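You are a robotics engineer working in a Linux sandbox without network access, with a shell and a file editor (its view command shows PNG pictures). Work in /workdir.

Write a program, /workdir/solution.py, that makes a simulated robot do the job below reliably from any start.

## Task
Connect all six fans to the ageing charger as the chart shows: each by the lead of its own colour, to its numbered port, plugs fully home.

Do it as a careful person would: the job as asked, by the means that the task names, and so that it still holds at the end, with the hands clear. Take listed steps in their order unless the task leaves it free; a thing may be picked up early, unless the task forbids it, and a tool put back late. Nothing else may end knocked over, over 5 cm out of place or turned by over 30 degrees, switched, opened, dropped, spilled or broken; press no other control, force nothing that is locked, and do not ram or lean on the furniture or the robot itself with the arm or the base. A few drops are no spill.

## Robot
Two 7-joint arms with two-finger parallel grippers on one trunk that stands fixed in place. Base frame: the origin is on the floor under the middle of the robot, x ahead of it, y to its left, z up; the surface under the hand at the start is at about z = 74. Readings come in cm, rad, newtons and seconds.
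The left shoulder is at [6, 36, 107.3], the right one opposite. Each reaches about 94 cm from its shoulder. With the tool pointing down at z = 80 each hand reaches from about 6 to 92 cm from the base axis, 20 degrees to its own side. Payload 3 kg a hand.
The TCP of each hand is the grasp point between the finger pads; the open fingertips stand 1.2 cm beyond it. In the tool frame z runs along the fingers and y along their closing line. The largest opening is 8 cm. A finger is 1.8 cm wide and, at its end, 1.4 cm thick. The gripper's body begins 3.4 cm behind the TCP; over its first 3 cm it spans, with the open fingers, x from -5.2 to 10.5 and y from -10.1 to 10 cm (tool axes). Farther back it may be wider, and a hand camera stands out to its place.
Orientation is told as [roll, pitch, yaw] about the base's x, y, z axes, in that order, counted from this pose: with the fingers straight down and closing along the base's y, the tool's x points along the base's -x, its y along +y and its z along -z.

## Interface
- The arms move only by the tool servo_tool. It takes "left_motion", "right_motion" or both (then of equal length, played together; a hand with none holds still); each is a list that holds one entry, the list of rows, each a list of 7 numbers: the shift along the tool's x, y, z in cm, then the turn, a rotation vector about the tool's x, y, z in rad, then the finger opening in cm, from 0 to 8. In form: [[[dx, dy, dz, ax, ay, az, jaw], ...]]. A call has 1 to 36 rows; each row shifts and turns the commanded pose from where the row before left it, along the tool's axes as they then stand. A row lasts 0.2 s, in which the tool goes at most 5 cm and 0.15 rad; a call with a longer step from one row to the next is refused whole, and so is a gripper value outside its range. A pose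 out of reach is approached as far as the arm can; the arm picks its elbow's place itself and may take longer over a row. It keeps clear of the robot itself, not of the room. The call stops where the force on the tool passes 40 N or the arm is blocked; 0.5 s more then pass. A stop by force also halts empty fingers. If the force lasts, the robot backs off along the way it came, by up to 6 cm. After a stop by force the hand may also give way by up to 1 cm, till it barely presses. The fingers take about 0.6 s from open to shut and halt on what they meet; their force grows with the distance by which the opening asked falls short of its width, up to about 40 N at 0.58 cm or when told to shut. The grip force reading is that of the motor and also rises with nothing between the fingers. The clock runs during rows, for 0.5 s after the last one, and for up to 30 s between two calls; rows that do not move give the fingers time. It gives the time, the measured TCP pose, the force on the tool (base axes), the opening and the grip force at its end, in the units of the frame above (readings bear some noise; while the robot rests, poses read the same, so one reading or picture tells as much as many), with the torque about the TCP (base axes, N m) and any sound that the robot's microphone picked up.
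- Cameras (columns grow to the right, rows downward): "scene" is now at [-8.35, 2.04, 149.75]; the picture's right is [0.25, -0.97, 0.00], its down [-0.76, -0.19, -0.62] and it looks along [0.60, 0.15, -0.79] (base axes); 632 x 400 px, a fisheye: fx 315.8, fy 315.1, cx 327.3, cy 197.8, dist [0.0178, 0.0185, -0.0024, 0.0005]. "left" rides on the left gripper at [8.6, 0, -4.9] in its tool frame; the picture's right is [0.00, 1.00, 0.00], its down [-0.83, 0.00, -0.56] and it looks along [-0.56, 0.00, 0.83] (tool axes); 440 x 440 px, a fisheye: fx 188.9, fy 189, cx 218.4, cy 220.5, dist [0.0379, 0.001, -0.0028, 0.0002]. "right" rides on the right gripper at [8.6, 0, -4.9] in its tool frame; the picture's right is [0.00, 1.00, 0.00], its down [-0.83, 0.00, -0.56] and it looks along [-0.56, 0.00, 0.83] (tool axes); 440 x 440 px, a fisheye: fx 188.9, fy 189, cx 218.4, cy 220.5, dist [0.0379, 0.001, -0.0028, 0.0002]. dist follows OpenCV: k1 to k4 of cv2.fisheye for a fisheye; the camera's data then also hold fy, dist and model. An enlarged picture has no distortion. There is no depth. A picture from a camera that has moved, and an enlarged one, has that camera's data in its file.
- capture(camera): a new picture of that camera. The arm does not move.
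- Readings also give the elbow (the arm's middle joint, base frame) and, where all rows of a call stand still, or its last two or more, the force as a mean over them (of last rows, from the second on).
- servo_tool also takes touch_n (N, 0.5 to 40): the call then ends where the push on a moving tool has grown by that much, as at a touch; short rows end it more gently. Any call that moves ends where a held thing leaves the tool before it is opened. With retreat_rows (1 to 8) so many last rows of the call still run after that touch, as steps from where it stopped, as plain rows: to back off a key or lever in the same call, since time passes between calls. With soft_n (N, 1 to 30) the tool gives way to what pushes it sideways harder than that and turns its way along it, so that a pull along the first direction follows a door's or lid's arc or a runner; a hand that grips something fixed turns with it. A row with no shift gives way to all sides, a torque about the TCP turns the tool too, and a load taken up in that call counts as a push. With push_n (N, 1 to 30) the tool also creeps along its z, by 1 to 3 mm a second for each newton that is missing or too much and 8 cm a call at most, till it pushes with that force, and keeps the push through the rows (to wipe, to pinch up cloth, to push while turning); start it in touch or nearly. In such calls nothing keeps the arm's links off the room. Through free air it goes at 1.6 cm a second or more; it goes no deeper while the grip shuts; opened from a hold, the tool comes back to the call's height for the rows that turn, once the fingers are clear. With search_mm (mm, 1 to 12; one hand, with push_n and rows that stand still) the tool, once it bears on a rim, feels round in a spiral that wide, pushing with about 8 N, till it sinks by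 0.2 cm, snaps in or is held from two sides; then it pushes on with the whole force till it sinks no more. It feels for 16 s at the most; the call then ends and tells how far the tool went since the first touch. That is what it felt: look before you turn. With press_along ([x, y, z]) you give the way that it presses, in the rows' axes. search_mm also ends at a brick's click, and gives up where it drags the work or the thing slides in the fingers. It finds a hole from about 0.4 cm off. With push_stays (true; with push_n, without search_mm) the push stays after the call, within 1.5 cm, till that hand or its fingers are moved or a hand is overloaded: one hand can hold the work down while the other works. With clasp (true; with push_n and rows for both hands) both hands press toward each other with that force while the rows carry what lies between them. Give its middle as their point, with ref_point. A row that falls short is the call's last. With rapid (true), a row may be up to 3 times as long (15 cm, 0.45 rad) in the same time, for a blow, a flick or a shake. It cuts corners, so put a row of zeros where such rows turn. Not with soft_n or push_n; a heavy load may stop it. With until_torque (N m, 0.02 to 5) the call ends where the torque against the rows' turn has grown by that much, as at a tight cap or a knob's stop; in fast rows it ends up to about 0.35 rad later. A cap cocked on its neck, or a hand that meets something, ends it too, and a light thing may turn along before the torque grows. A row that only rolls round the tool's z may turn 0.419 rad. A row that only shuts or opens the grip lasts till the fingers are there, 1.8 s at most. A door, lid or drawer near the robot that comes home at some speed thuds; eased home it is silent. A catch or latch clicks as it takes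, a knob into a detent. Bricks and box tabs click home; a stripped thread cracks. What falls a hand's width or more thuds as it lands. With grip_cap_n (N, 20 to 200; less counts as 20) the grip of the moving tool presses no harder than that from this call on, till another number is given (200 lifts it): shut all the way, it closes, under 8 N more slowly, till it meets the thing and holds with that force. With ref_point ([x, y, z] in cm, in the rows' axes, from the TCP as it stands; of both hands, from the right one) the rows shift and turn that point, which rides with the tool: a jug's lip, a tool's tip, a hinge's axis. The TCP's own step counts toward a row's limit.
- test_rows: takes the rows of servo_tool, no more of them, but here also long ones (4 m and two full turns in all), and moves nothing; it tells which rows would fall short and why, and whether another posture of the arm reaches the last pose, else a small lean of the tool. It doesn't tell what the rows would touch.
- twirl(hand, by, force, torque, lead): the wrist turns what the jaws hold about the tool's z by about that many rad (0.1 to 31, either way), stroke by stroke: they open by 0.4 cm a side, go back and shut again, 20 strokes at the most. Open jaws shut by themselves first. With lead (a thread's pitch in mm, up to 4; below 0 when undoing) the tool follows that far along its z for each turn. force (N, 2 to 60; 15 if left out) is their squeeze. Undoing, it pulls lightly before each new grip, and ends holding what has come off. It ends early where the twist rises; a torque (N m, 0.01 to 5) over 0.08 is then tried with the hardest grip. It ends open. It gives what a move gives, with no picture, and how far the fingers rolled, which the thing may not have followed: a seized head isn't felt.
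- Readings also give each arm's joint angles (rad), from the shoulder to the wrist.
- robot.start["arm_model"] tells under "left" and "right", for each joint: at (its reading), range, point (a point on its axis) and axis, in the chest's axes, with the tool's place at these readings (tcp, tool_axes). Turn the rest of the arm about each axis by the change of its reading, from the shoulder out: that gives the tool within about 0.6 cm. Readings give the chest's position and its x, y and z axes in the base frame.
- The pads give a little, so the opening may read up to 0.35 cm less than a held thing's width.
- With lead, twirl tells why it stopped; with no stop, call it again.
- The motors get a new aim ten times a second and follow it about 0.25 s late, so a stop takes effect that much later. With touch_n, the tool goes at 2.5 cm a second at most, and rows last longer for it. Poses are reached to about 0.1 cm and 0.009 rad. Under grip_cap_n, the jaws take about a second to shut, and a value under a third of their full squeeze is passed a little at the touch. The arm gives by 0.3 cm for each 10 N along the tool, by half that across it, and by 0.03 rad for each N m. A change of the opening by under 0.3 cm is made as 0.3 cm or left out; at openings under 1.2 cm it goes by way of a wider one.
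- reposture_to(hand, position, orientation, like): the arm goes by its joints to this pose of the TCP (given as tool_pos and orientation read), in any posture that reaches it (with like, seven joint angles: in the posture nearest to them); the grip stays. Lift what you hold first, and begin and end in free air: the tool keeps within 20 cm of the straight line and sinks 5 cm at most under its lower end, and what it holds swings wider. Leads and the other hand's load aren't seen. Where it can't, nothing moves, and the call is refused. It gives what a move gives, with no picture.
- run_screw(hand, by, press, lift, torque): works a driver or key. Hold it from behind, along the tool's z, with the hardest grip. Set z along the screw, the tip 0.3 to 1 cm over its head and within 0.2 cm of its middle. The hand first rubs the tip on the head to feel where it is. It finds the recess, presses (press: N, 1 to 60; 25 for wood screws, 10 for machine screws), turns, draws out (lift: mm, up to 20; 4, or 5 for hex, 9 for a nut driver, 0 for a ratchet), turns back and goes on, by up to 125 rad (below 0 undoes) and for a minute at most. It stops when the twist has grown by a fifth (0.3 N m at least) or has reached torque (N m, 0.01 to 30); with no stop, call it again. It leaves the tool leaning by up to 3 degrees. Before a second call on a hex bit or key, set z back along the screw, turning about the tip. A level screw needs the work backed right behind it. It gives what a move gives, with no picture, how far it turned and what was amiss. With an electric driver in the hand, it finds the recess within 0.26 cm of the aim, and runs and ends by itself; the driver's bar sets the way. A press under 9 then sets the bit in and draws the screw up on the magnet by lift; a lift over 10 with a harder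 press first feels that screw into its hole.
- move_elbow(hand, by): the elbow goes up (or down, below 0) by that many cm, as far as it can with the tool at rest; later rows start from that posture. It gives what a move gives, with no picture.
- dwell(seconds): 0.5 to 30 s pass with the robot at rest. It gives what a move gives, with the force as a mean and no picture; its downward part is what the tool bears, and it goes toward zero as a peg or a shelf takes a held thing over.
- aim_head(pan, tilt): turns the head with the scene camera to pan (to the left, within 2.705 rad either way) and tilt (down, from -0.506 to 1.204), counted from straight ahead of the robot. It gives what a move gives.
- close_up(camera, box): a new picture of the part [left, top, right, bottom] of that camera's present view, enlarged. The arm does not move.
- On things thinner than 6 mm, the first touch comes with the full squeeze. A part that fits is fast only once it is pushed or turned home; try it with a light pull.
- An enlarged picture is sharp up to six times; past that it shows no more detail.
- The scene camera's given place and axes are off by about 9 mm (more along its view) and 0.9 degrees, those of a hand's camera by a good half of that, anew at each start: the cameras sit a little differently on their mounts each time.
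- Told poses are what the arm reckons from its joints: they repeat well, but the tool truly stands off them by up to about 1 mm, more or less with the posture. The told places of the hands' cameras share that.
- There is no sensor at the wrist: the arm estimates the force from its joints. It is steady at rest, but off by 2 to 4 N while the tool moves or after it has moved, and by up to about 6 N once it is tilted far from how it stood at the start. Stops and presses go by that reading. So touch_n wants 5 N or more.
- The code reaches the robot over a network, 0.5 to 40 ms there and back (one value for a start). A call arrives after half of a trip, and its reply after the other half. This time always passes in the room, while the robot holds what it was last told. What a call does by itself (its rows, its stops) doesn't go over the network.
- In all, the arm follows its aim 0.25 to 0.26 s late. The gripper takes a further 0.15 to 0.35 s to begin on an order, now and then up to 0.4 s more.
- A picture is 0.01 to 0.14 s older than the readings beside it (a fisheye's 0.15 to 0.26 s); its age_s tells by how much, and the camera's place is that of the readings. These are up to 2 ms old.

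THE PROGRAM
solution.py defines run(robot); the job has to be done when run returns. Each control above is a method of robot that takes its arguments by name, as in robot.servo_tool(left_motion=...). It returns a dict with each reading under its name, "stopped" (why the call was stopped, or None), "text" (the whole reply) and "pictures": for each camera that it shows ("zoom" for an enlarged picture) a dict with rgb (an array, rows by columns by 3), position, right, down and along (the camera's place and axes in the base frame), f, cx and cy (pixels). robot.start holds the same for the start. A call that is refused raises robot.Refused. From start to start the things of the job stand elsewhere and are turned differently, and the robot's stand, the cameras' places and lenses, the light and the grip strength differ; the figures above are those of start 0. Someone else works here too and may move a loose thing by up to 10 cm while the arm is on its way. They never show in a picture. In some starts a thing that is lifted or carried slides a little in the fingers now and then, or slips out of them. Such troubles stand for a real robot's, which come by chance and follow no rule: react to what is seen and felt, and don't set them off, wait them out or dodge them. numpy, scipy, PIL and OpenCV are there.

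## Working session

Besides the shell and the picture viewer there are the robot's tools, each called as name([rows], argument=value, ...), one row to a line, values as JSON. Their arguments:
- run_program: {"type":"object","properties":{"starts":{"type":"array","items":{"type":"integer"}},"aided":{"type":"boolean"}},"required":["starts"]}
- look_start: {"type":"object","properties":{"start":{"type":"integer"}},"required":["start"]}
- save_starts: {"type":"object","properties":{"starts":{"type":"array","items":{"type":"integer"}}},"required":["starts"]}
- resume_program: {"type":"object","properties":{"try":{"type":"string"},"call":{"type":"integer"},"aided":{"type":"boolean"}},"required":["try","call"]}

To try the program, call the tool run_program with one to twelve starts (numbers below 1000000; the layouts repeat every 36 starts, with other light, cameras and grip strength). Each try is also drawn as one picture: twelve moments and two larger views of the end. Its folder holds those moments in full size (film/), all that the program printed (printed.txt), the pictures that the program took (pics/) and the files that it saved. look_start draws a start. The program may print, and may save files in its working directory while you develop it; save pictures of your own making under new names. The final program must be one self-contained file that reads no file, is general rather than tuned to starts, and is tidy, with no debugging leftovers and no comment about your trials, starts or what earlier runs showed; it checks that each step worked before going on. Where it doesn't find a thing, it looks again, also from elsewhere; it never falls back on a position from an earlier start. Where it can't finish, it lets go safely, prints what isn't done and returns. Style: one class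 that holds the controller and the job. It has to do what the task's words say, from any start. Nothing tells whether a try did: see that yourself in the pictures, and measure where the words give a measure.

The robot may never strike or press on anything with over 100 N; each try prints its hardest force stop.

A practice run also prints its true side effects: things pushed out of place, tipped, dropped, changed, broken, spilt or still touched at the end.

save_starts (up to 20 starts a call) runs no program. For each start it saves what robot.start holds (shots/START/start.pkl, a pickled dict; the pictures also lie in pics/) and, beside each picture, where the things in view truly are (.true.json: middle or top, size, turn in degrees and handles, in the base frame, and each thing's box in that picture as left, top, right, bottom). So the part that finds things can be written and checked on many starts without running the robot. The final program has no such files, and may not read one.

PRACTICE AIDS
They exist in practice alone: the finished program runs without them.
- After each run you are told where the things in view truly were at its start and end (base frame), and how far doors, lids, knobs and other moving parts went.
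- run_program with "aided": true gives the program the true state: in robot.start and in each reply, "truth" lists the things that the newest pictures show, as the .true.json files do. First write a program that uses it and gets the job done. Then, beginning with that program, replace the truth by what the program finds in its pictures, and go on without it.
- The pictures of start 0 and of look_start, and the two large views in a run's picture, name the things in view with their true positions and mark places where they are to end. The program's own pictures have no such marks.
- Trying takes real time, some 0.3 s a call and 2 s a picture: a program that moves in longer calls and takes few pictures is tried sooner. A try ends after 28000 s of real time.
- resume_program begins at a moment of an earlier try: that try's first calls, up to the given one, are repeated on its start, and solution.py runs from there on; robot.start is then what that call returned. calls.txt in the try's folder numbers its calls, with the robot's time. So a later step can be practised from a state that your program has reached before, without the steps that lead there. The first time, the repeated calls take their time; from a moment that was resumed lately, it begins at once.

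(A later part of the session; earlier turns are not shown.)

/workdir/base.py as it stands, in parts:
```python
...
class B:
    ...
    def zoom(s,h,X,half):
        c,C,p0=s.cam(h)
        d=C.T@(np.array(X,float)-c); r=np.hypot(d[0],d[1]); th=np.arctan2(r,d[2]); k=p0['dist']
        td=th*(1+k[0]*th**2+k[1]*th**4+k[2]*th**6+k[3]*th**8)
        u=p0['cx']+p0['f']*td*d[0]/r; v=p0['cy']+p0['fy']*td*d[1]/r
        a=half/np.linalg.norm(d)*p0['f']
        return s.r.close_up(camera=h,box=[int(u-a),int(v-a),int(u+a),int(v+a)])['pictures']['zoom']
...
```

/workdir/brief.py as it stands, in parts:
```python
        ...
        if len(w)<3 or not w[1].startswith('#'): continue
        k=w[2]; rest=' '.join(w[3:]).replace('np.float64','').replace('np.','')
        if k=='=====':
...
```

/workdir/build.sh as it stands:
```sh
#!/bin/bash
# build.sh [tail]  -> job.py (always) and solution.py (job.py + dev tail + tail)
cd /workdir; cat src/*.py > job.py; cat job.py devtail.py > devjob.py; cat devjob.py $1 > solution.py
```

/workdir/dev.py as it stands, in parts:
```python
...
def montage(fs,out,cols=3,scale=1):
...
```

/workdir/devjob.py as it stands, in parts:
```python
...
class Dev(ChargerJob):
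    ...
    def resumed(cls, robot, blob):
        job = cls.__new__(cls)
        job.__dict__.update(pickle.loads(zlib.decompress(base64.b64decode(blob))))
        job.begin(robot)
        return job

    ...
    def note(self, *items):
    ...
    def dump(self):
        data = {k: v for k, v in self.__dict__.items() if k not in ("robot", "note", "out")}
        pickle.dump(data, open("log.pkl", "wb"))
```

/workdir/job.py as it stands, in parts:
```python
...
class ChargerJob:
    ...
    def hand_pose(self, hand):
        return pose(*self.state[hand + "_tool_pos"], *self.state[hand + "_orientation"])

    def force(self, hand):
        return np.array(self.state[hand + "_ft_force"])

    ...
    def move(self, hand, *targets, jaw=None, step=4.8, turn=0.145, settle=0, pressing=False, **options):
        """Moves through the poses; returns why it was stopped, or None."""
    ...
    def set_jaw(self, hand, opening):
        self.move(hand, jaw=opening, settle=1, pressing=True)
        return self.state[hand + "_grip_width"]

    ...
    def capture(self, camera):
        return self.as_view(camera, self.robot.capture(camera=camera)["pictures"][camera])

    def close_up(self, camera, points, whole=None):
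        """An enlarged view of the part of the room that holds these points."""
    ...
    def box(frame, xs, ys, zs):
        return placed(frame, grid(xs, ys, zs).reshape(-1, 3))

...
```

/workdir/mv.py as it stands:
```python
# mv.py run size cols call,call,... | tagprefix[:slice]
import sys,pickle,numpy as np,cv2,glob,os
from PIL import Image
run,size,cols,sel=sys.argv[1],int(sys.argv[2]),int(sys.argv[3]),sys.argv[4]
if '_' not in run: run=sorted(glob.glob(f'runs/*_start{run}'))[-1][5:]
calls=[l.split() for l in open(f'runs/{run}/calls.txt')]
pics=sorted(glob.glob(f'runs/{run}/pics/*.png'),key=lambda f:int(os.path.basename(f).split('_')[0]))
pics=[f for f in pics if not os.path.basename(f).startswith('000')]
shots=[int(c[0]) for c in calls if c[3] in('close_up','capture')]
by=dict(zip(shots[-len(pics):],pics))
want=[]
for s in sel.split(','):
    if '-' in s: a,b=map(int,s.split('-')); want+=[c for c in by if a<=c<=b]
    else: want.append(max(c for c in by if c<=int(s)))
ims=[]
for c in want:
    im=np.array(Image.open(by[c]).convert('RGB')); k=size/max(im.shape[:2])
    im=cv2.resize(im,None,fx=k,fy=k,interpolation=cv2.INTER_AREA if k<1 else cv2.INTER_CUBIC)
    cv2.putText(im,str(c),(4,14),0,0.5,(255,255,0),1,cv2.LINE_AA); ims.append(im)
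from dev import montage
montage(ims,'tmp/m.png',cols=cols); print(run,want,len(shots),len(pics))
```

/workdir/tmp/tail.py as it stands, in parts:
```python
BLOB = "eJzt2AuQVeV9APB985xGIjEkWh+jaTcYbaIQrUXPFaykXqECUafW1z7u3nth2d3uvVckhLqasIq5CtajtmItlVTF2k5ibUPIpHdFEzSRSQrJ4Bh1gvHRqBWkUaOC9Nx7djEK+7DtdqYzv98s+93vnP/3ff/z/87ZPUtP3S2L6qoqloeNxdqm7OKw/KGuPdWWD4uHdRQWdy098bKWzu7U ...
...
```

```bash
cd /workdir && awk '{n=substr($2,2)+0; if ((n>=108 && n<=150) || (n>=329 && n<=372) || (n>=393 && n<=431)) print}' runs/029_start46/notes.txt | sed 's/np.float64//g' | cut -c1-190
```

```text
144 #108 ===== ('purple', 'wide') 139.51 132.89
153 #116 inspect ('purple', 'wide') right 0.996 [-4.433 -1.801  0.399] [ 0.002  0.008 -0.248]
153 #116 grip ((0.19), -1.4, (0.13), (2.4), np.True_, array([-0.002,  0.   ,  0.   ]))
153 #116 entry None
159 #119 down [ 0.203 -0.072  0.035] [-0.056 -0.033 -0.008]
160 #120 took 1.52 [ 1.458  0.    -0.92 ]
160 #120 unhook 0.0
165 #124 held 0.969 1.52 [ 1.511  0.081 -0.916] [ 0.006 -0.006 -0.009] prior [ 1.458  0.    -0.92 ] [ 0.    -0.002  0.   ]
165 #124 mouth [-0.   -0.03  0.03]
168 #126 step -0.65 [-0.936  0.136 -0.138] 0.004 [ 1.1  0.5 -1. ] False
170 #127 step -0.4 [-0.778  0.004 -0.028] -0.001 [-1.7  2.3 -3.2] False
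171 #128 step -0.15 [-0.727  0.054 -0.047] 0.006 [-5.6  2.1 -2.6] False
171 #128 push [(-0.727979788768704), (5.604752039442145)] [-0.727  0.054 -0.047] [-5.6  2.1 -2.6] None
175 #132 held 1.0 1.52 [ 1.527  0.091 -0.999] [ 0.005  0.056 -0.005] prior [ 1.511  0.081 -0.916] [ 0.006 -0.006 -0.009]
175 #132 mouth [-0.   -0.03  0.02]
178 #134 step -0.65 [-0.946  0.082 -0.042] 0.004 [-0.1  1.  -0.1] False
180 #135 step -0.4 [-0.781 -0.029  0.048] -0.003 [-4.1 -0.1  0.6] False
181 #136 step -0.15 [-0.781 -0.029  0.048] 0.002 [-9.9 -0.8  2.6] False
181 #136 push [(-0.7818166953322152), (9.898158702905748)] [-0.781 -0.029  0.048] [-9.9 -0.8  2.6] None
185 #140 held 1.0 1.52 [ 1.548  0.092 -1.003] [ 0.003  0.06  -0.005] prior [ 1.527  0.091 -0.999] [ 0.005  0.056 -0.005]
185 #140 mouth [-0.   -0.02  0.02]
188 #142 step -0.65 [-0.945 -0.035 -0.103] 0.002 [ 0.1 -0.1 -1.5] False
190 #143 step -0.4 [-0.736 -0.006  0.034] 0.006 [-2.   0.2 -3.9] False
191 #144 step -0.15 [-0.546  0.014  0.023] -0.003 [-3.7  0.  -4.8] False
192 #145 step 0.1 [-0.395  0.053  0.034] 0.004 [-8.8  0.6 -3.7] False
193 #146 step 0.35 [-0.304  0.043  0.049] -0.003 [-12.3   0.9  -3. ] False
194 #147 step 0.6 [0.109 0.032 0.084] -0.001 [-8.9  1.5 -1.5] True
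194 #147 push [(0.10317260104317917), (12.302011087176524)] [0.109 0.032 0.084] [-8.9  1.5 -1.5] snap
198 #150 ===== ('blue', 'narrow') 139.49 132.81
435 #329 ===== ('white', 'wide') 139.12 139.51
445 #337 inspect ('white', 'wide') right 0.894 [ -7.856 -10.414   0.406] [-0.056  0.011  0.522]
445 #337 grip ((-0.01), -1.8, (0.13), (2.44), np.True_, array([0.056, 0.   , 0.   ]))
445 #337 entry None
452 #340 down [ 0.408 -0.082  0.092] [ 0.045 -0.046 -0.01 ]
453 #341 took 1.52 [ 1.758 -0.003 -0.893]
453 #341 unhook 0.0
458 #345 held 1.0 1.52 [ 1.697  0.084 -0.889] [ 0.002 -0.011  0.005] prior [ 1.758 -0.003 -0.893] [-0.    -0.003 -0.003]
458 #345 mouth [-0.   -0.04  0.01]
462 #347 step -0.65 [-1.074  0.056 -0.097] -0.001 [-0.3 -0.1 -1. ] False
463 #348 step -0.4 [-0.824 -0.042 -0.005] 0.001 [ 0.9 -0.4 -1.9] False
464 #349 step -0.15 [-0.694 -0.011 -0.063] 0.003 [-2.2 -0.6 -0.4] False
466 #350 step 0.1 [-0.575  0.04  -0.032] 0.001 [-6.4 -1.7 -0.9] False
466 #350 push [(-0.574699341187355), (6.396124948035159)] [-0.575  0.04  -0.032] [-6.4 -1.7 -0.9] None
470 #354 held 1.0 1.52 [ 1.714  0.082 -0.951] [0.002 0.035 0.007] prior [ 1.697  0.084 -0.889] [ 0.002 -0.011  0.005]
470 #354 mouth [-0.   -0.06 -0.01]
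473 #356 step -0.65 [-1.11   0.147 -0.055] -0.002 [ 0.   0.4 -0.9] False
475 #357 step -0.4 [-0.843 -0.091  0.065] -0.002 [ 0.4  1.3 -0.6] False
476 #358 step -0.15 [-0.82   0.019 -0.096] 0.002 [-5.4 -1.   0.3] False
476 #358 push [(-0.8157438650868069), (5.397716345355609)] [-0.82   0.019 -0.096] [-5.4 -1.   0.3] None
480 #362 held 0.97 1.52 [ 1.719  0.082 -0.95 ] [0.003 0.035 0.007] prior [ 1.714  0.082 -0.951] [0.002 0.035 0.007]
480 #362 mouth [-0.   -0.02  0.03]
483 #364 step -0.65 [-1.096  0.031 -0.112] -0.002 [ 0.  2. -1.] False
485 #365 step -0.4 [-0.83   0.063  0.048] -0.003 [-0.9  1.8 -0.7] False
486 #366 step -0.15 [-0.719  0.034  0.084] 0.007 [-4.9  1.8  0.7] False
486 #366 push [(-0.7209687218434989), (4.904072919077263)] [-0.719  0.034  0.084] [-4.9  1.8  0.7] None
489 #368 lay [ -9.406 -11.311   1.404] 0.522
527 #393 ===== ('white', 'wide') 139.18 135.8
537 #401 inspect ('white', 'wide') right 0.833 [-11.626  -7.595   0.433] [-0.019  0.006  0.773]
537 #401 grip ((-0.01), -1.8, (0.13), (2.42), np.True_, array([0.019, 0.   , 0.   ]))
537 #401 entry None
544 #404 down [ 0.033 -0.035 -0.061] [ 0.016 -0.023  0.024]
545 #405 took 1.52 [ 1.786  0.    -0.895]
545 #405 unhook -0.0
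550 #409 held 0.943 1.52 [ 1.763  0.078 -0.898] [ 0.001 -0.007  0.016] prior [ 1.786  0.    -0.895] [ 0.    -0.003  0.   ]
550 #409 mouth [-0.   -0.04  0.  ]
554 #411 step -0.65 [-0.765 -0.048  0.062] -0.003 [-2.2  0.1  3.4] False
555 #412 step -0.4 [-0.636 -0.006  0.083] 0.002 [-6.6 -2.2  6.1] False
556 #413 step -0.15 [-0.576 -0.014  0.073] -0.004 [-10.8  -3.9   9.2] False
558 #414 step 0.1 [-0.436  0.008  0.134] -0.002 [-15.5  -5.6  12.5] False
559 #415 step 0.35 [-0.346 -0.01   0.104] -0.007 [-21.8  -6.   15.4] False
560 #416 step 0.6 [-0.237  0.012  0.225] -0.004 [-27.9  -8.   19. ] False
562 #417 stopped stopped in row 4 ( LIMIT None
562 #417 step 0.85 [-0.027  0.066  0.137] -0.005 [-1.3  1.3 -0.2] False
562 #417 push [(-0.43534187781626354), (27.881770173722046)] [-0.027  0.066  0.137] [-1.3  1.3 -0.2] None
568 #422 pressing ('white', 'wide')
570 #423 step -0.25 [-0.403 -0.046 -0.086] 0.009 [-7.7 -0.2 -0.1] False
571 #424 step 0.0 [-0.373 -0.016 -0.076] 0.0 [-13.3  -1.2   0.5] False
572 #425 step 0.25 [-0.343  0.034 -0.086] 0.005 [-17.1  -3.2   0.3] False
574 #426 step 0.5 [ 0.077 -0.025  0.114] 0.002 [-13.3  -2.5   0.4] True
575 #427 step 0.75 [ 0.077  0.025 -0.016] -0.006 [-18.7  -5.8   1.8] True
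575 #427 push [(0.07689952288796968), (18.686787310596518)] [ 0.077  0.025 -0.016] [-18.7  -5.8   1.8] snap
579 #431 ===== ('pink', 'wide') 139.18 131.21
```

```bash
cd /workdir && python3 mv.py 029_start46 400 4 124,131,137,346,353,359,409,416,422,430
```

```text
029_start46 [124, 124, 132, 345, 345, 354, 409, 409, 409, 409] 343 343
```

View /workdir/tmp/m.png

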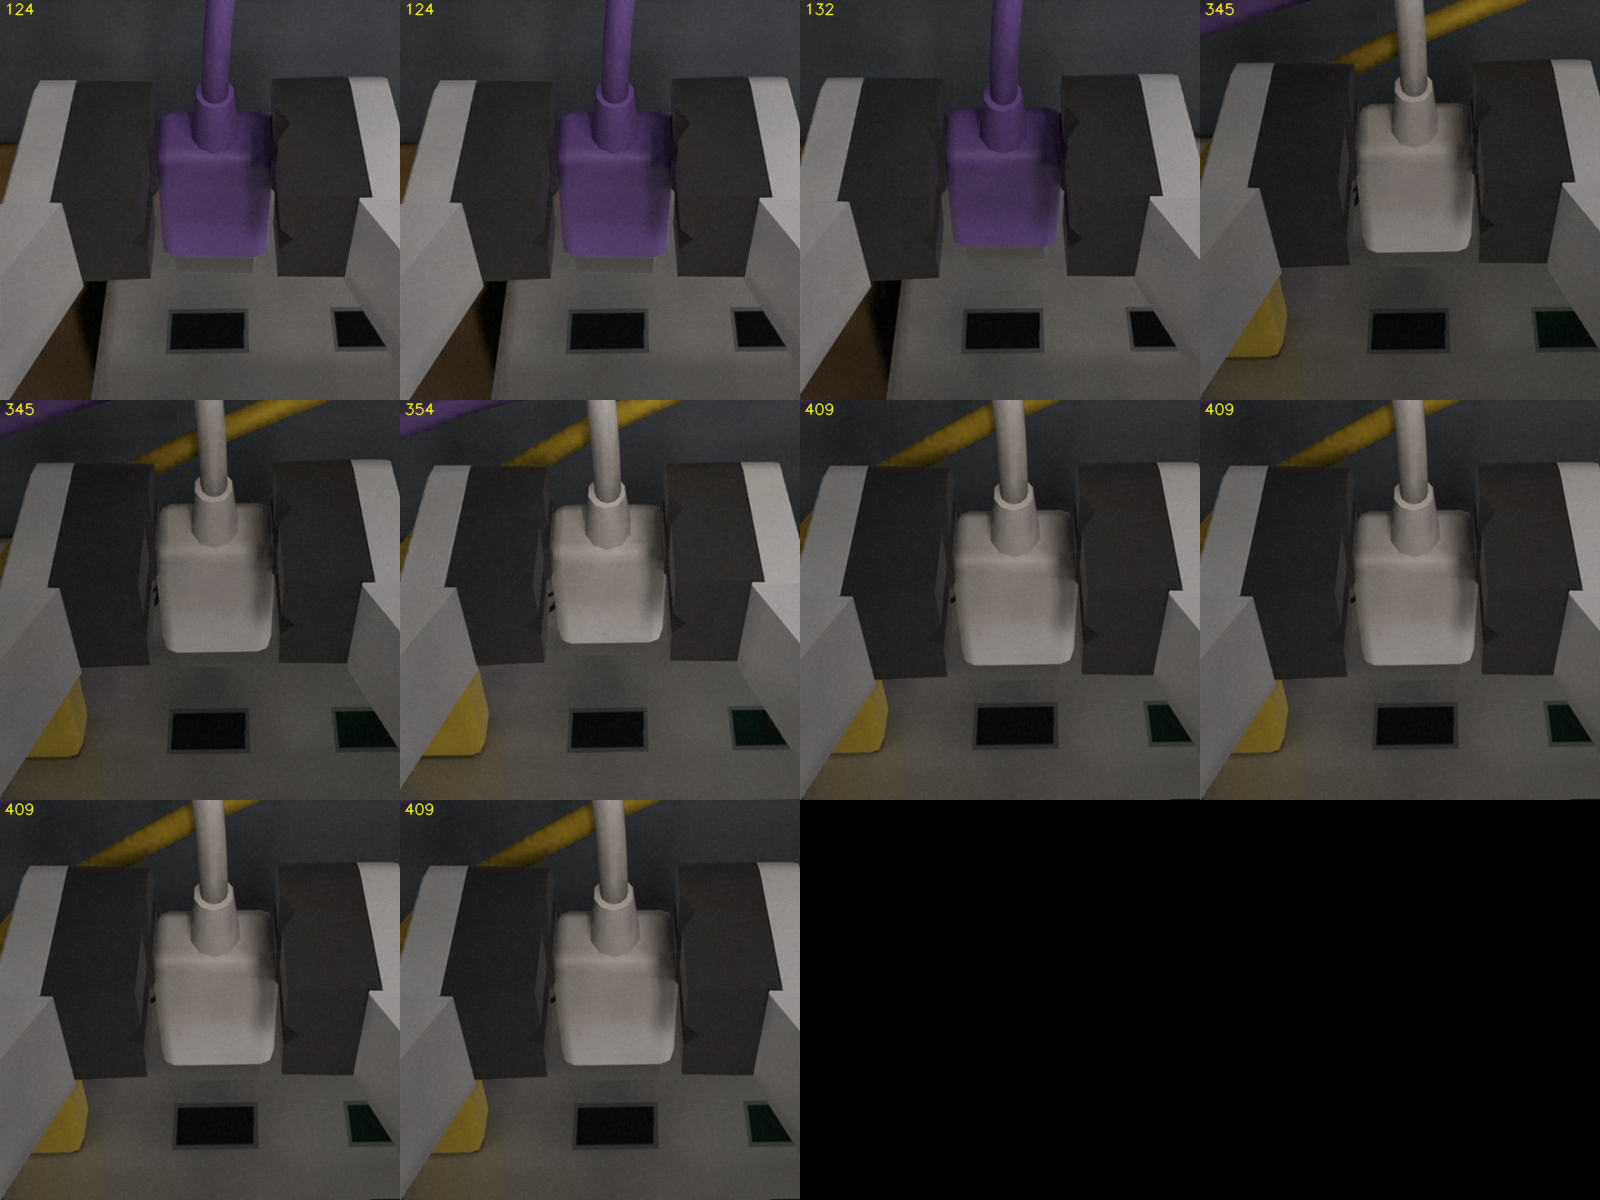

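```bash
cd /workdir && cat > tmp/st1.py <<'E'
import re,glob,sys,numpy as np
def num(t): return [float(x) for x in re.findall(r"-?\d+\.\d*(?:e-?\d+)?",t)]
pushes=[]
for run in sorted(sum((glob.glob(f'runs/{a}_*') for a in sys.argv[1:]),[])):
    cur=[];press=False;key=None
    for l in open(run+'/notes.txt'):
        w=l.split()
        if len(w)<3 or not w[1].startswith('#'): continue
        if w[2]=='=====': key='wide' if 'wide' in l else 'narrow'
        if w[2]=='pressing': press=True
        if w[2]=='step': cur.append(num(' '.join(w[3:]))[:8]+['True' in l])
        if w[2]=='push':
            pushes.append((run[5:],w[1],key,press,np.array(cur,float),'snap' in l)); cur=[];press=False
for kind,metal in (('wide',.9),('narrow',.65)):
    P=[p for p in pushes if p[2]==kind and not p[3]]
    print(kind,len(P),'snapped',sum(p[5] for p in P))
    rows=np.concatenate([p[4][p[4][:,8]==0] for p in P if p[5] or p[4][-1,1]>-0.45])
    for lo in np.arange(-1.1,0.1,0.1):
        r=rows[(rows[:,1]>=lo)&(rows[:,1]<lo+.1)]
        if len(r): print(f"  reached {lo:.1f} n{len(r):3d} F",np.round(np.percentile(-r[:,5],[0,50,90,100]),1),' Fz',np.round(np.percentile(r[:,7],[0,10,50,90,100]),1),' Fy',np.round(np.percentile(r[:,6],[0,50,100]),1),'z',np.round(np.percentile(r[:,3],[0,50,100]),2))
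    for p in P:
        if not p[5]: print('  ',p[0],p[1],' '.join(f"{r[1]:.2f}/{-r[5]:.0f}/{r[7]:.0f}" for r in p[4]))
E
python3 tmp/st1.py 028 029
```

```text
wide 65 snapped 47
  reached -1.0 n  2 F [-0.1  0.4  0.8  0.9]  Fz [-2.1 -2.  -1.8 -1.6 -1.5]  Fy [-0.5 -0.3 -0.1] z [-0.12 -0.11 -0.1 ]
  reached -0.9 n 19 F [-0.3  1.6  5.  16.3]  Fz [-2.3 -0.9 -0.3  0.9  2.9]  Fy [-1.6 -0.2  1.3] z [-0.12 -0.04  0.14]
  reached -0.8 n 29 F [ 0.2  3.3  6.6 19.8]  Fz [-3.9 -2.  -0.4  2.6  4.2]  Fy [-4.7  0.1  2.5] z [-0.17 -0.02  0.17]
  reached -0.7 n 55 F [ 1.6  6.2  9.7 11.2]  Fz [-4.1 -1.8  0.6  2.7  6.1]  Fy [-4.7  0.1  4.8] z [-0.12 -0.    0.29]
  reached -0.6 n 42 F [ 3.7  9.1 11.8 12.2]  Fz [-4.8 -1.6  1.1  3.7  9.2]  Fy [-4.2  1.1  6.4] z [-0.18 -0.02  0.13]
  reached -0.5 n 50 F [ 5.9 11.5 15.4 18.3]  Fz [-3.9 -0.7  1.4  4.2 12.5]  Fy [-6.9  0.7  7.5] z [-0.18 -0.05  0.13]
  reached -0.4 n 67 F [ 8.8 14.7 22.2 33.1]  Fz [-4.6 -2.   1.1  4.4 15.4]  Fy [-9.7  0.7 11.4] z [-0.18 -0.07  0.12]
  reached -0.3 n 22 F [13.1 21.8 28.7 30.7]  Fz [-2.7 -1.6  0.7  3.8 19. ]  Fy [-10.5   4.    8.8] z [-0.15 -0.11  0.22]
  reached -0.2 n 16 F [12.  24.2 31.9 33.7]  Fz [-3.1 -2.7 -0.3  1.5  3.3]  Fy [-5.5  4.4  8.7] z [-0.18 -0.09 -0.02]
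  reached -0.1 n 11 F [ 1.3 19.4 32.7 33.3]  Fz [-2.8 -2.7 -0.2  2.9  3.5]  Fy [-8.3  1.3 10.3] z [-0.21 -0.06  0.14]
   028_start11 #376 -0.85/4/0 -0.81/10/3 -0.62/11/0 -0.46/13/0 -0.39/17/-0 -0.32/23/1 -0.19/23/-0 -0.16/27/-1 -0.10/33/0
   028_start16 #393 -0.83/2/-0 -0.70/7/1 -0.65/11/1 -0.47/11/-0 -0.43/17/1 -0.39/22/1 -0.34/26/1 -0.32/30/1
   028_start16 #432 -0.93/1/-2 -0.73/4/-2 -0.69/9/1 -0.48/11/2 -0.40/16/2 -0.36/21/2 -0.28/25/0 -0.26/31/1
   028_start17 #386 -0.65/5/-1 -0.57/9/2 -0.37/9/-1 -0.33/13/-2 -0.27/19/-1 -0.26/24/-2 -0.13/28/-2 -0.10/32/-3
   028_start17 #425 -0.74/2/-1 -0.57/4/-0 -0.48/9/1 -0.34/10/0 -0.30/18/2 -0.27/23/1 -0.23/26/-1 -0.19/30/-0
   029_start36 #385 -0.63/6/0 -0.56/12/1 -0.39/12/-2 -0.29/15/-0 -0.13/19/2 -0.10/22/1 -0.07/28/4 -0.02/33/2
   029_start37 #382 -0.62/7/3 -0.58/9/2 -0.43/12/3 -0.35/16/4 -0.33/21/1 -0.32/24/-1 -0.22/29/-3 -0.19/34/-3
   029_start39 #160 -0.66/2/1 -0.49/6/3 -0.43/11/3 -0.29/13/-0 -0.15/16/-1 -0.08/19/-2 -0.05/24/-3 -0.01/30/-2
   029_start46 #128 -0.94/-1/-1 -0.78/2/-3 -0.73/6/-3
   029_start46 #136 -0.95/0/-0 -0.78/4/1 -0.78/10/3
   029_start46 #350 -1.07/0/-1 -0.82/-1/-2 -0.69/2/-0 -0.57/6/-1
   029_start46 #358 -1.11/-0/-1 -0.84/-0/-1 -0.82/5/0
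   029_start46 #366 -1.10/-0/-1 -0.83/1/-1 -0.72/5/1
   029_start46 #417 -0.77/2/3 -0.64/7/6 -0.58/11/9 -0.44/16/12 -0.35/22/15 -0.24/28/19 -0.03/1/-0
   029_start46 #524 -1.05/12/-1 -0.94/12/-1 -0.87/17/-0
   029_start46 #537 -0.76/2/-3 -0.60/6/-2 -0.58/10/-1 -0.45/14/-0 -0.37/17/1 -0.28/22/2 -0.24/27/3 -0.14/31/3
   029_start49 #364 -0.67/4/1 -0.56/9/1 -0.52/12/2 -0.41/16/-0 -0.38/22/-1 -0.36/28/-0 -0.32/33/-2
   029_start49 #408 -0.74/2/-0 -0.63/9/1 -0.40/11/1 -0.30/15/-1 -0.27/20/-1 -0.25/25/-2 -0.14/29/-1
narrow 61 snapped 61
  reached -0.7 n  3 F [1.  1.3 2.  2.2]  Fz [-1.7 -1.6 -1.1  0.3  0.6]  Fy [-1.8 -1.3  1.3] z [-0.01 -0.    0.04]
  reached -0.6 n 19 F [-0.9  2.1  4.8  5.2]  Fz [-1.9 -1.8 -0.2  1.3  2.5]  Fy [-2.  -0.4  2.1] z [-0.17 -0.04  0.12]
  reached -0.5 n 47 F [ 1.2  4.2  8.1 12.6]  Fz [-2.3 -1.4 -0.1  1.8  2.7]  Fy [-2.  -0.1  2.4] z [-0.17 -0.02  0.21]
  reached -0.4 n 57 F [ 0.9  7.9 11.  14.3]  Fz [-2.3 -1.5  0.4  3.3  7.4]  Fy [-4.1  0.   2.5] z [-0.09 -0.01  0.18]
  reached -0.3 n 47 F [ 4.6 10.7 14.2 16.2]  Fz [-1.6 -1.   1.5  4.   7.2]  Fy [-3.5 -0.2  3.5] z [-0.08 -0.01  0.12]
  reached -0.2 n 44 F [ 9.5 13.4 15.9 16.9]  Fz [-1.2 -0.2  1.2  5.1  8.9]  Fy [-2.8  0.2  3.3] z [-0.08 -0.02  0.13]
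  reached -0.1 n  7 F [13.6 14.6 16.1 16.2]  Fz [-0.7  0.3  1.4  4.2  5.3]  Fy [-3.1 -1.4  0.5] z [-0.09 -0.03  0.06]
```

```bash
cd /workdir && awk '{n=substr($2,2)+0; if (n>=330 && n<=356) print}' runs/027_start12/notes.txt | sed 's/np.float64//g' | cut -c1-190; grep -n "def lay_down" -A16 runs/027_start12/solution.py; python3 mv.py 027_start12 400 4 331-362
```

```text
450 #330 ===== ('pink', 'wide') 127.9 139.59
463 #339 inspect ('pink', 'wide') right 0.864 [ -7.053 -26.284   0.415] [-0.007  0.007 -1.164]
463 #339 grip ((4.24), -7.0, (0.05), (1.98), False, array([ 0.002, -0.009,  0.536]))
466 #341 anchor [-24.75 -19.  ] 18.0 False
466 #341 entry None
472 #344 down [ 0.164 -0.005  0.193] [0.059 0.049 0.02 ]
473 #345 took 0.19 [ 7.42   0.    -0.873]
473 #345 lay [-17.341 -25.442   1.4  ] -0.143
478 #347 heard pop
478 #347 stopped stopped in row 10  LIMIT 7
490 #355 seat ('blue', 'narrow') 1.0 [ 0.062 -0.014  0.064] [-0.01  -0.016 -0.006]
490 #355 seat ('green', 'narrow') 1.0 [-0.024 -0.087 -0.024] [-0.022 -0.001  0.003]
490 #355 seat ('yellow', 'narrow') 1.0 [ 0.008 -0.091 -0.021] [-0.019 -0.014  0.034]
946:    def lay_down(self, hand, target, height):
947-        """Carries what the hand holds at that height to a pose on the table, and leaves it there."""
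948-        while not self.body_clears(target):
949-            target = pose(*-0.5 * self.bench[:3, 0]) @ target
950-        self.note("lay", placed(inverse(self.bench), target[:3, 3]), angles(target)[2])
951-        height = max(height, self.aim[hand][2, 3] - TABLE_Z)
952-        if not self.move(hand, self.raised(hand, height), lifted(target, height), lifted(target, LAY_HEIGHT + 2.5), step=1.5, turn=0.1):
953-            self.move(hand, target, step=0.3, touch_n=7, settle=1, pressing=True)
954-        self.let_go(hand)
955-
956-    # ---------------------------------------------------------------- plugging in
957-
958-    def holding(self, hand, kind):
959-        return -0.36 < self.state[hand + "_grip_width"] - PLUG_SIZE[kind][1] < 0.08
960-
961-    def measure_held(self, hand, key, held, port):
962-        """Looks at the plug between the fingers and at its port; returns its pose in the hand (None if unsure) and the view."""
027_start12 [333, 335, 337, 339, 341, 353, 355, 357, 359, 362] 150 150
```

View /workdir/tmp/m.png

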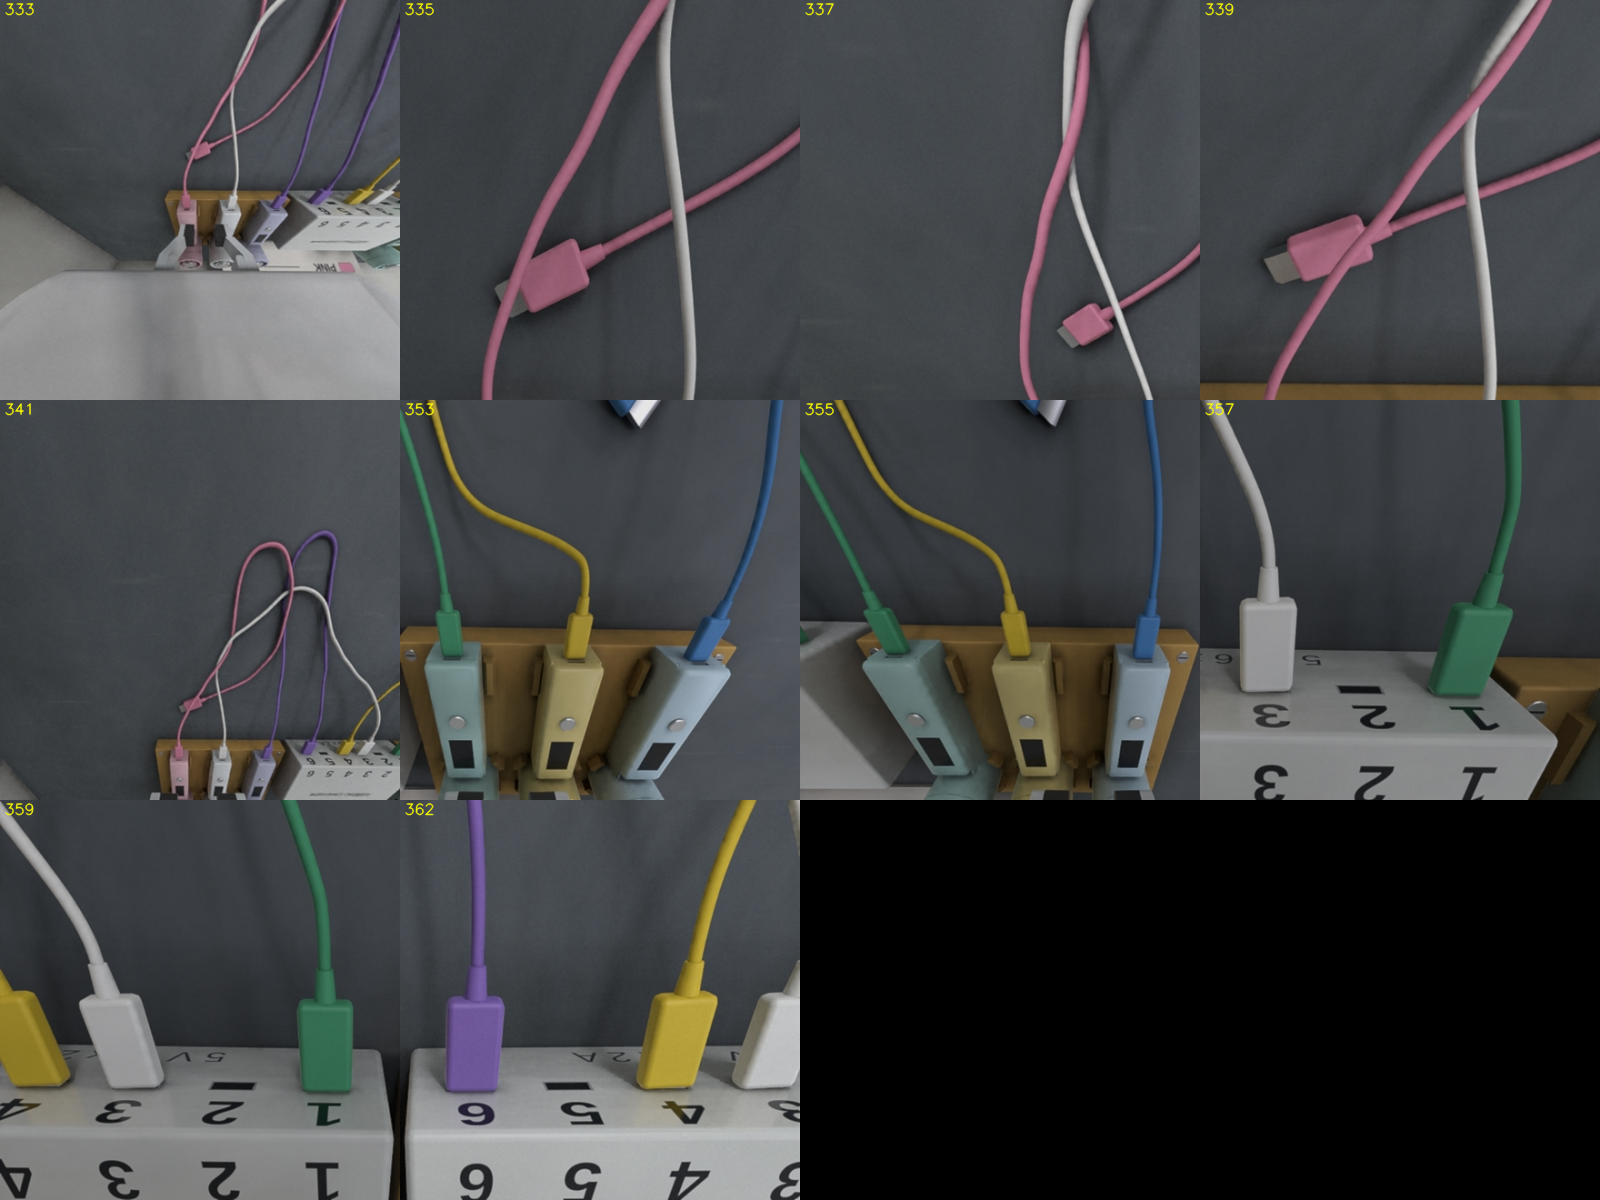

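```bash
cd /workdir && cat mkres.py; cat t4.py; cat t5.py; rm -rf tmp/src_v5; cp -r src tmp/src_v5
cat > t6.py <<'E'


def run(robot):
    job = Dev.resumed(robot, BLOB)
    hand = "left"
    job.aim[hand] = job.hand_pose(hand)
    job.jaw[hand] = job.state["left_grip_width"]
    def look():
        v = job.close_up(hand, job.box(job.hand_pose(hand), [-1.5, 1.5], [-6, 6], [-2.5, 2.5]))
        job.note("look", job.state["left_grip_width"], job.force(hand))
    try:
        look()
        job.set_jaw(hand, 5.5); job.move(hand, settle=3); look()
        job.set_jaw(hand, 8); job.move(hand, settle=3); look()
        job.close_up("scene", job.box(job.bench, [-22, 2], [-10, 22], [0, 14]), job.capture("scene"))
    finally:
        job.dump()
E
```

```text
# mkres.py run call tail : build a resume program
import sys,pickle,subprocess,glob
run,call,tail=sys.argv[1],int(sys.argv[2]),sys.argv[3]
d=pickle.load(open(f'runs/{run}/log.pkl','rb'))
print(sorted(d['snaps']))
open('tmp/tail.py','w').write(f'\nBLOB = "{d["snaps"][call]}"\n'+open(tail).read())
subprocess.run(['./build.sh','tmp/tail.py'])


class X(Dev):
    def push_in(self, hand, key, held, port):
        metal = METAL[key[1]]

        def at(depth):
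            return port @ pose(x=depth - metal - PLUG_SIZE[key[1]][0] / 2) @ inverse(held)

        self.move(hand, at(-0.5), step=0.8, settle=2)
        lag = pose(*(at(-0.5) - self.hand_pose(hand))[:3, 3] * [0, 1, 1])
        self.note("lag", lag[:3, 3])
        for d in np.arange(-0.3, 2.3, 0.17):
            st = self.move(hand, lag @ at(d), step=0.2, settle=2, pressing=True)
            r = inverse(at(0)) @ self.hand_pose(hand)
            self.note("cmd", d, r[:3, 3], angles(r), self.force(hand), self.state.get("heard"))
            if st: break
        self.measure_held(hand, key, held, port)
        raise StopIteration


def run(robot):
    job = X.resumed(robot, BLOB)
    try:
        job.connect(("blue", "wide"))
    except StopIteration:
        pass
    job.dump()


def run(robot):
    job = Dev.resumed(robot, BLOB)
    try:
        hand = "left"
        job.use(hand)
        job.set_jaw(hand, 2.5)
        for yaw, xs in ((0, (2.2, 2.8, 3.4, 4.0, 4.6, 5.2)), (0.3, (3.0, 3.8, 4.6, 5.4)), (0.6, (4, 5, 6, 7))):
            for x in xs:
                job.move(hand, job.bench @ pose(-x, 0, 5.5 + 2 * (yaw == 0 and x == 2.2), yaw=yaw), step=3, settle=1)
                stopped = job.move(hand, job.bench @ pose(-x, 0, 1.5, yaw=yaw), step=0.4, touch_n=6, settle=1)
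                job.note("yaw", yaw, "x", x, placed(inverse(job.bench), job.hand_pose(hand)[:3, 3]), job.force(hand), bool(stopped))
                job.move(hand, job.raised(hand, 5.5), step=3)
    finally:
        job.dump()
```

```bash
cd /workdir && python3 mkres.py 029_start46 297 t6.py
```

```text
[29, 56, 82, 108, 150, 171, 196, 221, 247, 272, 297, 329, 373, 393, 431, 457, 480, 504, 551, 568, 590, 610, 618, 639, 661, 693, 700, 733, 740, 753, 779, 803, 831]
```

resume_program(try="runs/029_start46", call=297)

```text
start 46: the program ran to its end; ended at 396 s after 9 calls; force stops 0; side effects: ageing green lead is still touched; picture: runs/030_start46/film.png
truly, at the start (base frame, cm): blue charge lead middle [45.5, 21.7, 74.2]; blue wide plug middle [57.1, 13.9, 74.4], turned -116.0 degrees; blue narrow plug middle [58.8, 17.5, 74.4], turned -116.0 degrees; yellow charge lead middle [43.0, 8.3, 74.2]; yellow wide plug middle [56.7, 5.7, 74.4], turned -92.0 degrees; yellow narrow plug middle [56.8, 9.7, 74.4], turned -92.0 degrees; green charge lead middle [44.1, -1.9, 74.3]; green wide plug middle [58.2, -2.3, 74.4], turned -86.0 degrees; green narrow plug middle [57.3, 1.4, 74.4], turned -74.0 degrees; purple charge lead middle [45.0, -8.1, 74.2]; purple wide plug middle [58.2, -9.9, 74.4], turned -93.0 degrees; purple narrow plug middle [57.9, -13.7, 74.4], turned -101.0 degrees; white charge lead middle [44.2, -27.1, 74.2]; white wide plug middle [55.1, -18.4, 74.4], turned -60.0 degrees; white narrow plug middle [57.1, -21.8, 74.4], turned -60.0 degrees; pink charge lead middle [45.5, -41.6, 74.2]
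truly, at the end (base frame, cm): blue charge lead middle [47.0, 21.7, 75.3]; blue wide plug middle [57.1, 13.9, 74.4], turned -116.0 degrees; blue narrow plug middle [61.9, 20.5, 79.0], turned -90.0 degrees; yellow charge lead middle [49.6, 2.5, 76.7]; yellow wide plug middle [61.7, -9.5, 78.0], turned -91.0 degrees; yellow narrow plug middle [61.9, 13.4, 79.0], turned -89.0 degrees; green charge lead middle [47.9, -2.9, 78.7]; green wide plug middle [49.9, -4.2, 76.2], turned -45.0 degrees; green narrow plug middle [61.9, 6.5, 79.0], turned -90.0 degrees; purple charge lead middle [49.4, -14.7, 76.4]; purple wide plug middle [61.7, -15.5, 78.1], turned -90.0 degrees; purple narrow plug middle [61.7, -22.6, 79.0], turned -90.0 degrees; white charge lead middle [46.3, -29.0, 75.2]; white wide plug middle [55.1, -18.4, 74.4], turned -60.0 degrees; white narrow plug middle [61.8, -29.6, 79.0], turned -90.0 degrees; pink charge lead middle [47.4, -38.7, 75.3]
```

```bash
cd /workdir && ls runs/030_start46/pics | tail; cat runs/030_start46/notes.txt; python3 - <<'E'
import glob,numpy as np,cv2
from PIL import Image
from dev import montage
fs=sorted(glob.glob('runs/030_start46/pics/*zoom.png'))[-4:]
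ims=[]
for f in fs:
    im=np.array(Image.open(f).convert('RGB')); k=700/max(im.shape[:2]); ims.append(cv2.resize(im,None,fx=k,fy=k))
montage(ims,'tmp/m.png',cols=2)
E
```

```text
339_zoom.json
339_zoom.png
343_zoom.json
343_zoom.png
346_zoom.json
346_zoom.png
347_scene.json
347_scene.png
348_zoom.json
348_zoom.png
391 #298 look 1.08 [-1.4  0.4  0.3]
394 #301 look 5.52 [-1.5  0.5  0.7]
396 #304 look 8.0 [-1.2 -0.8 -0.1]
```

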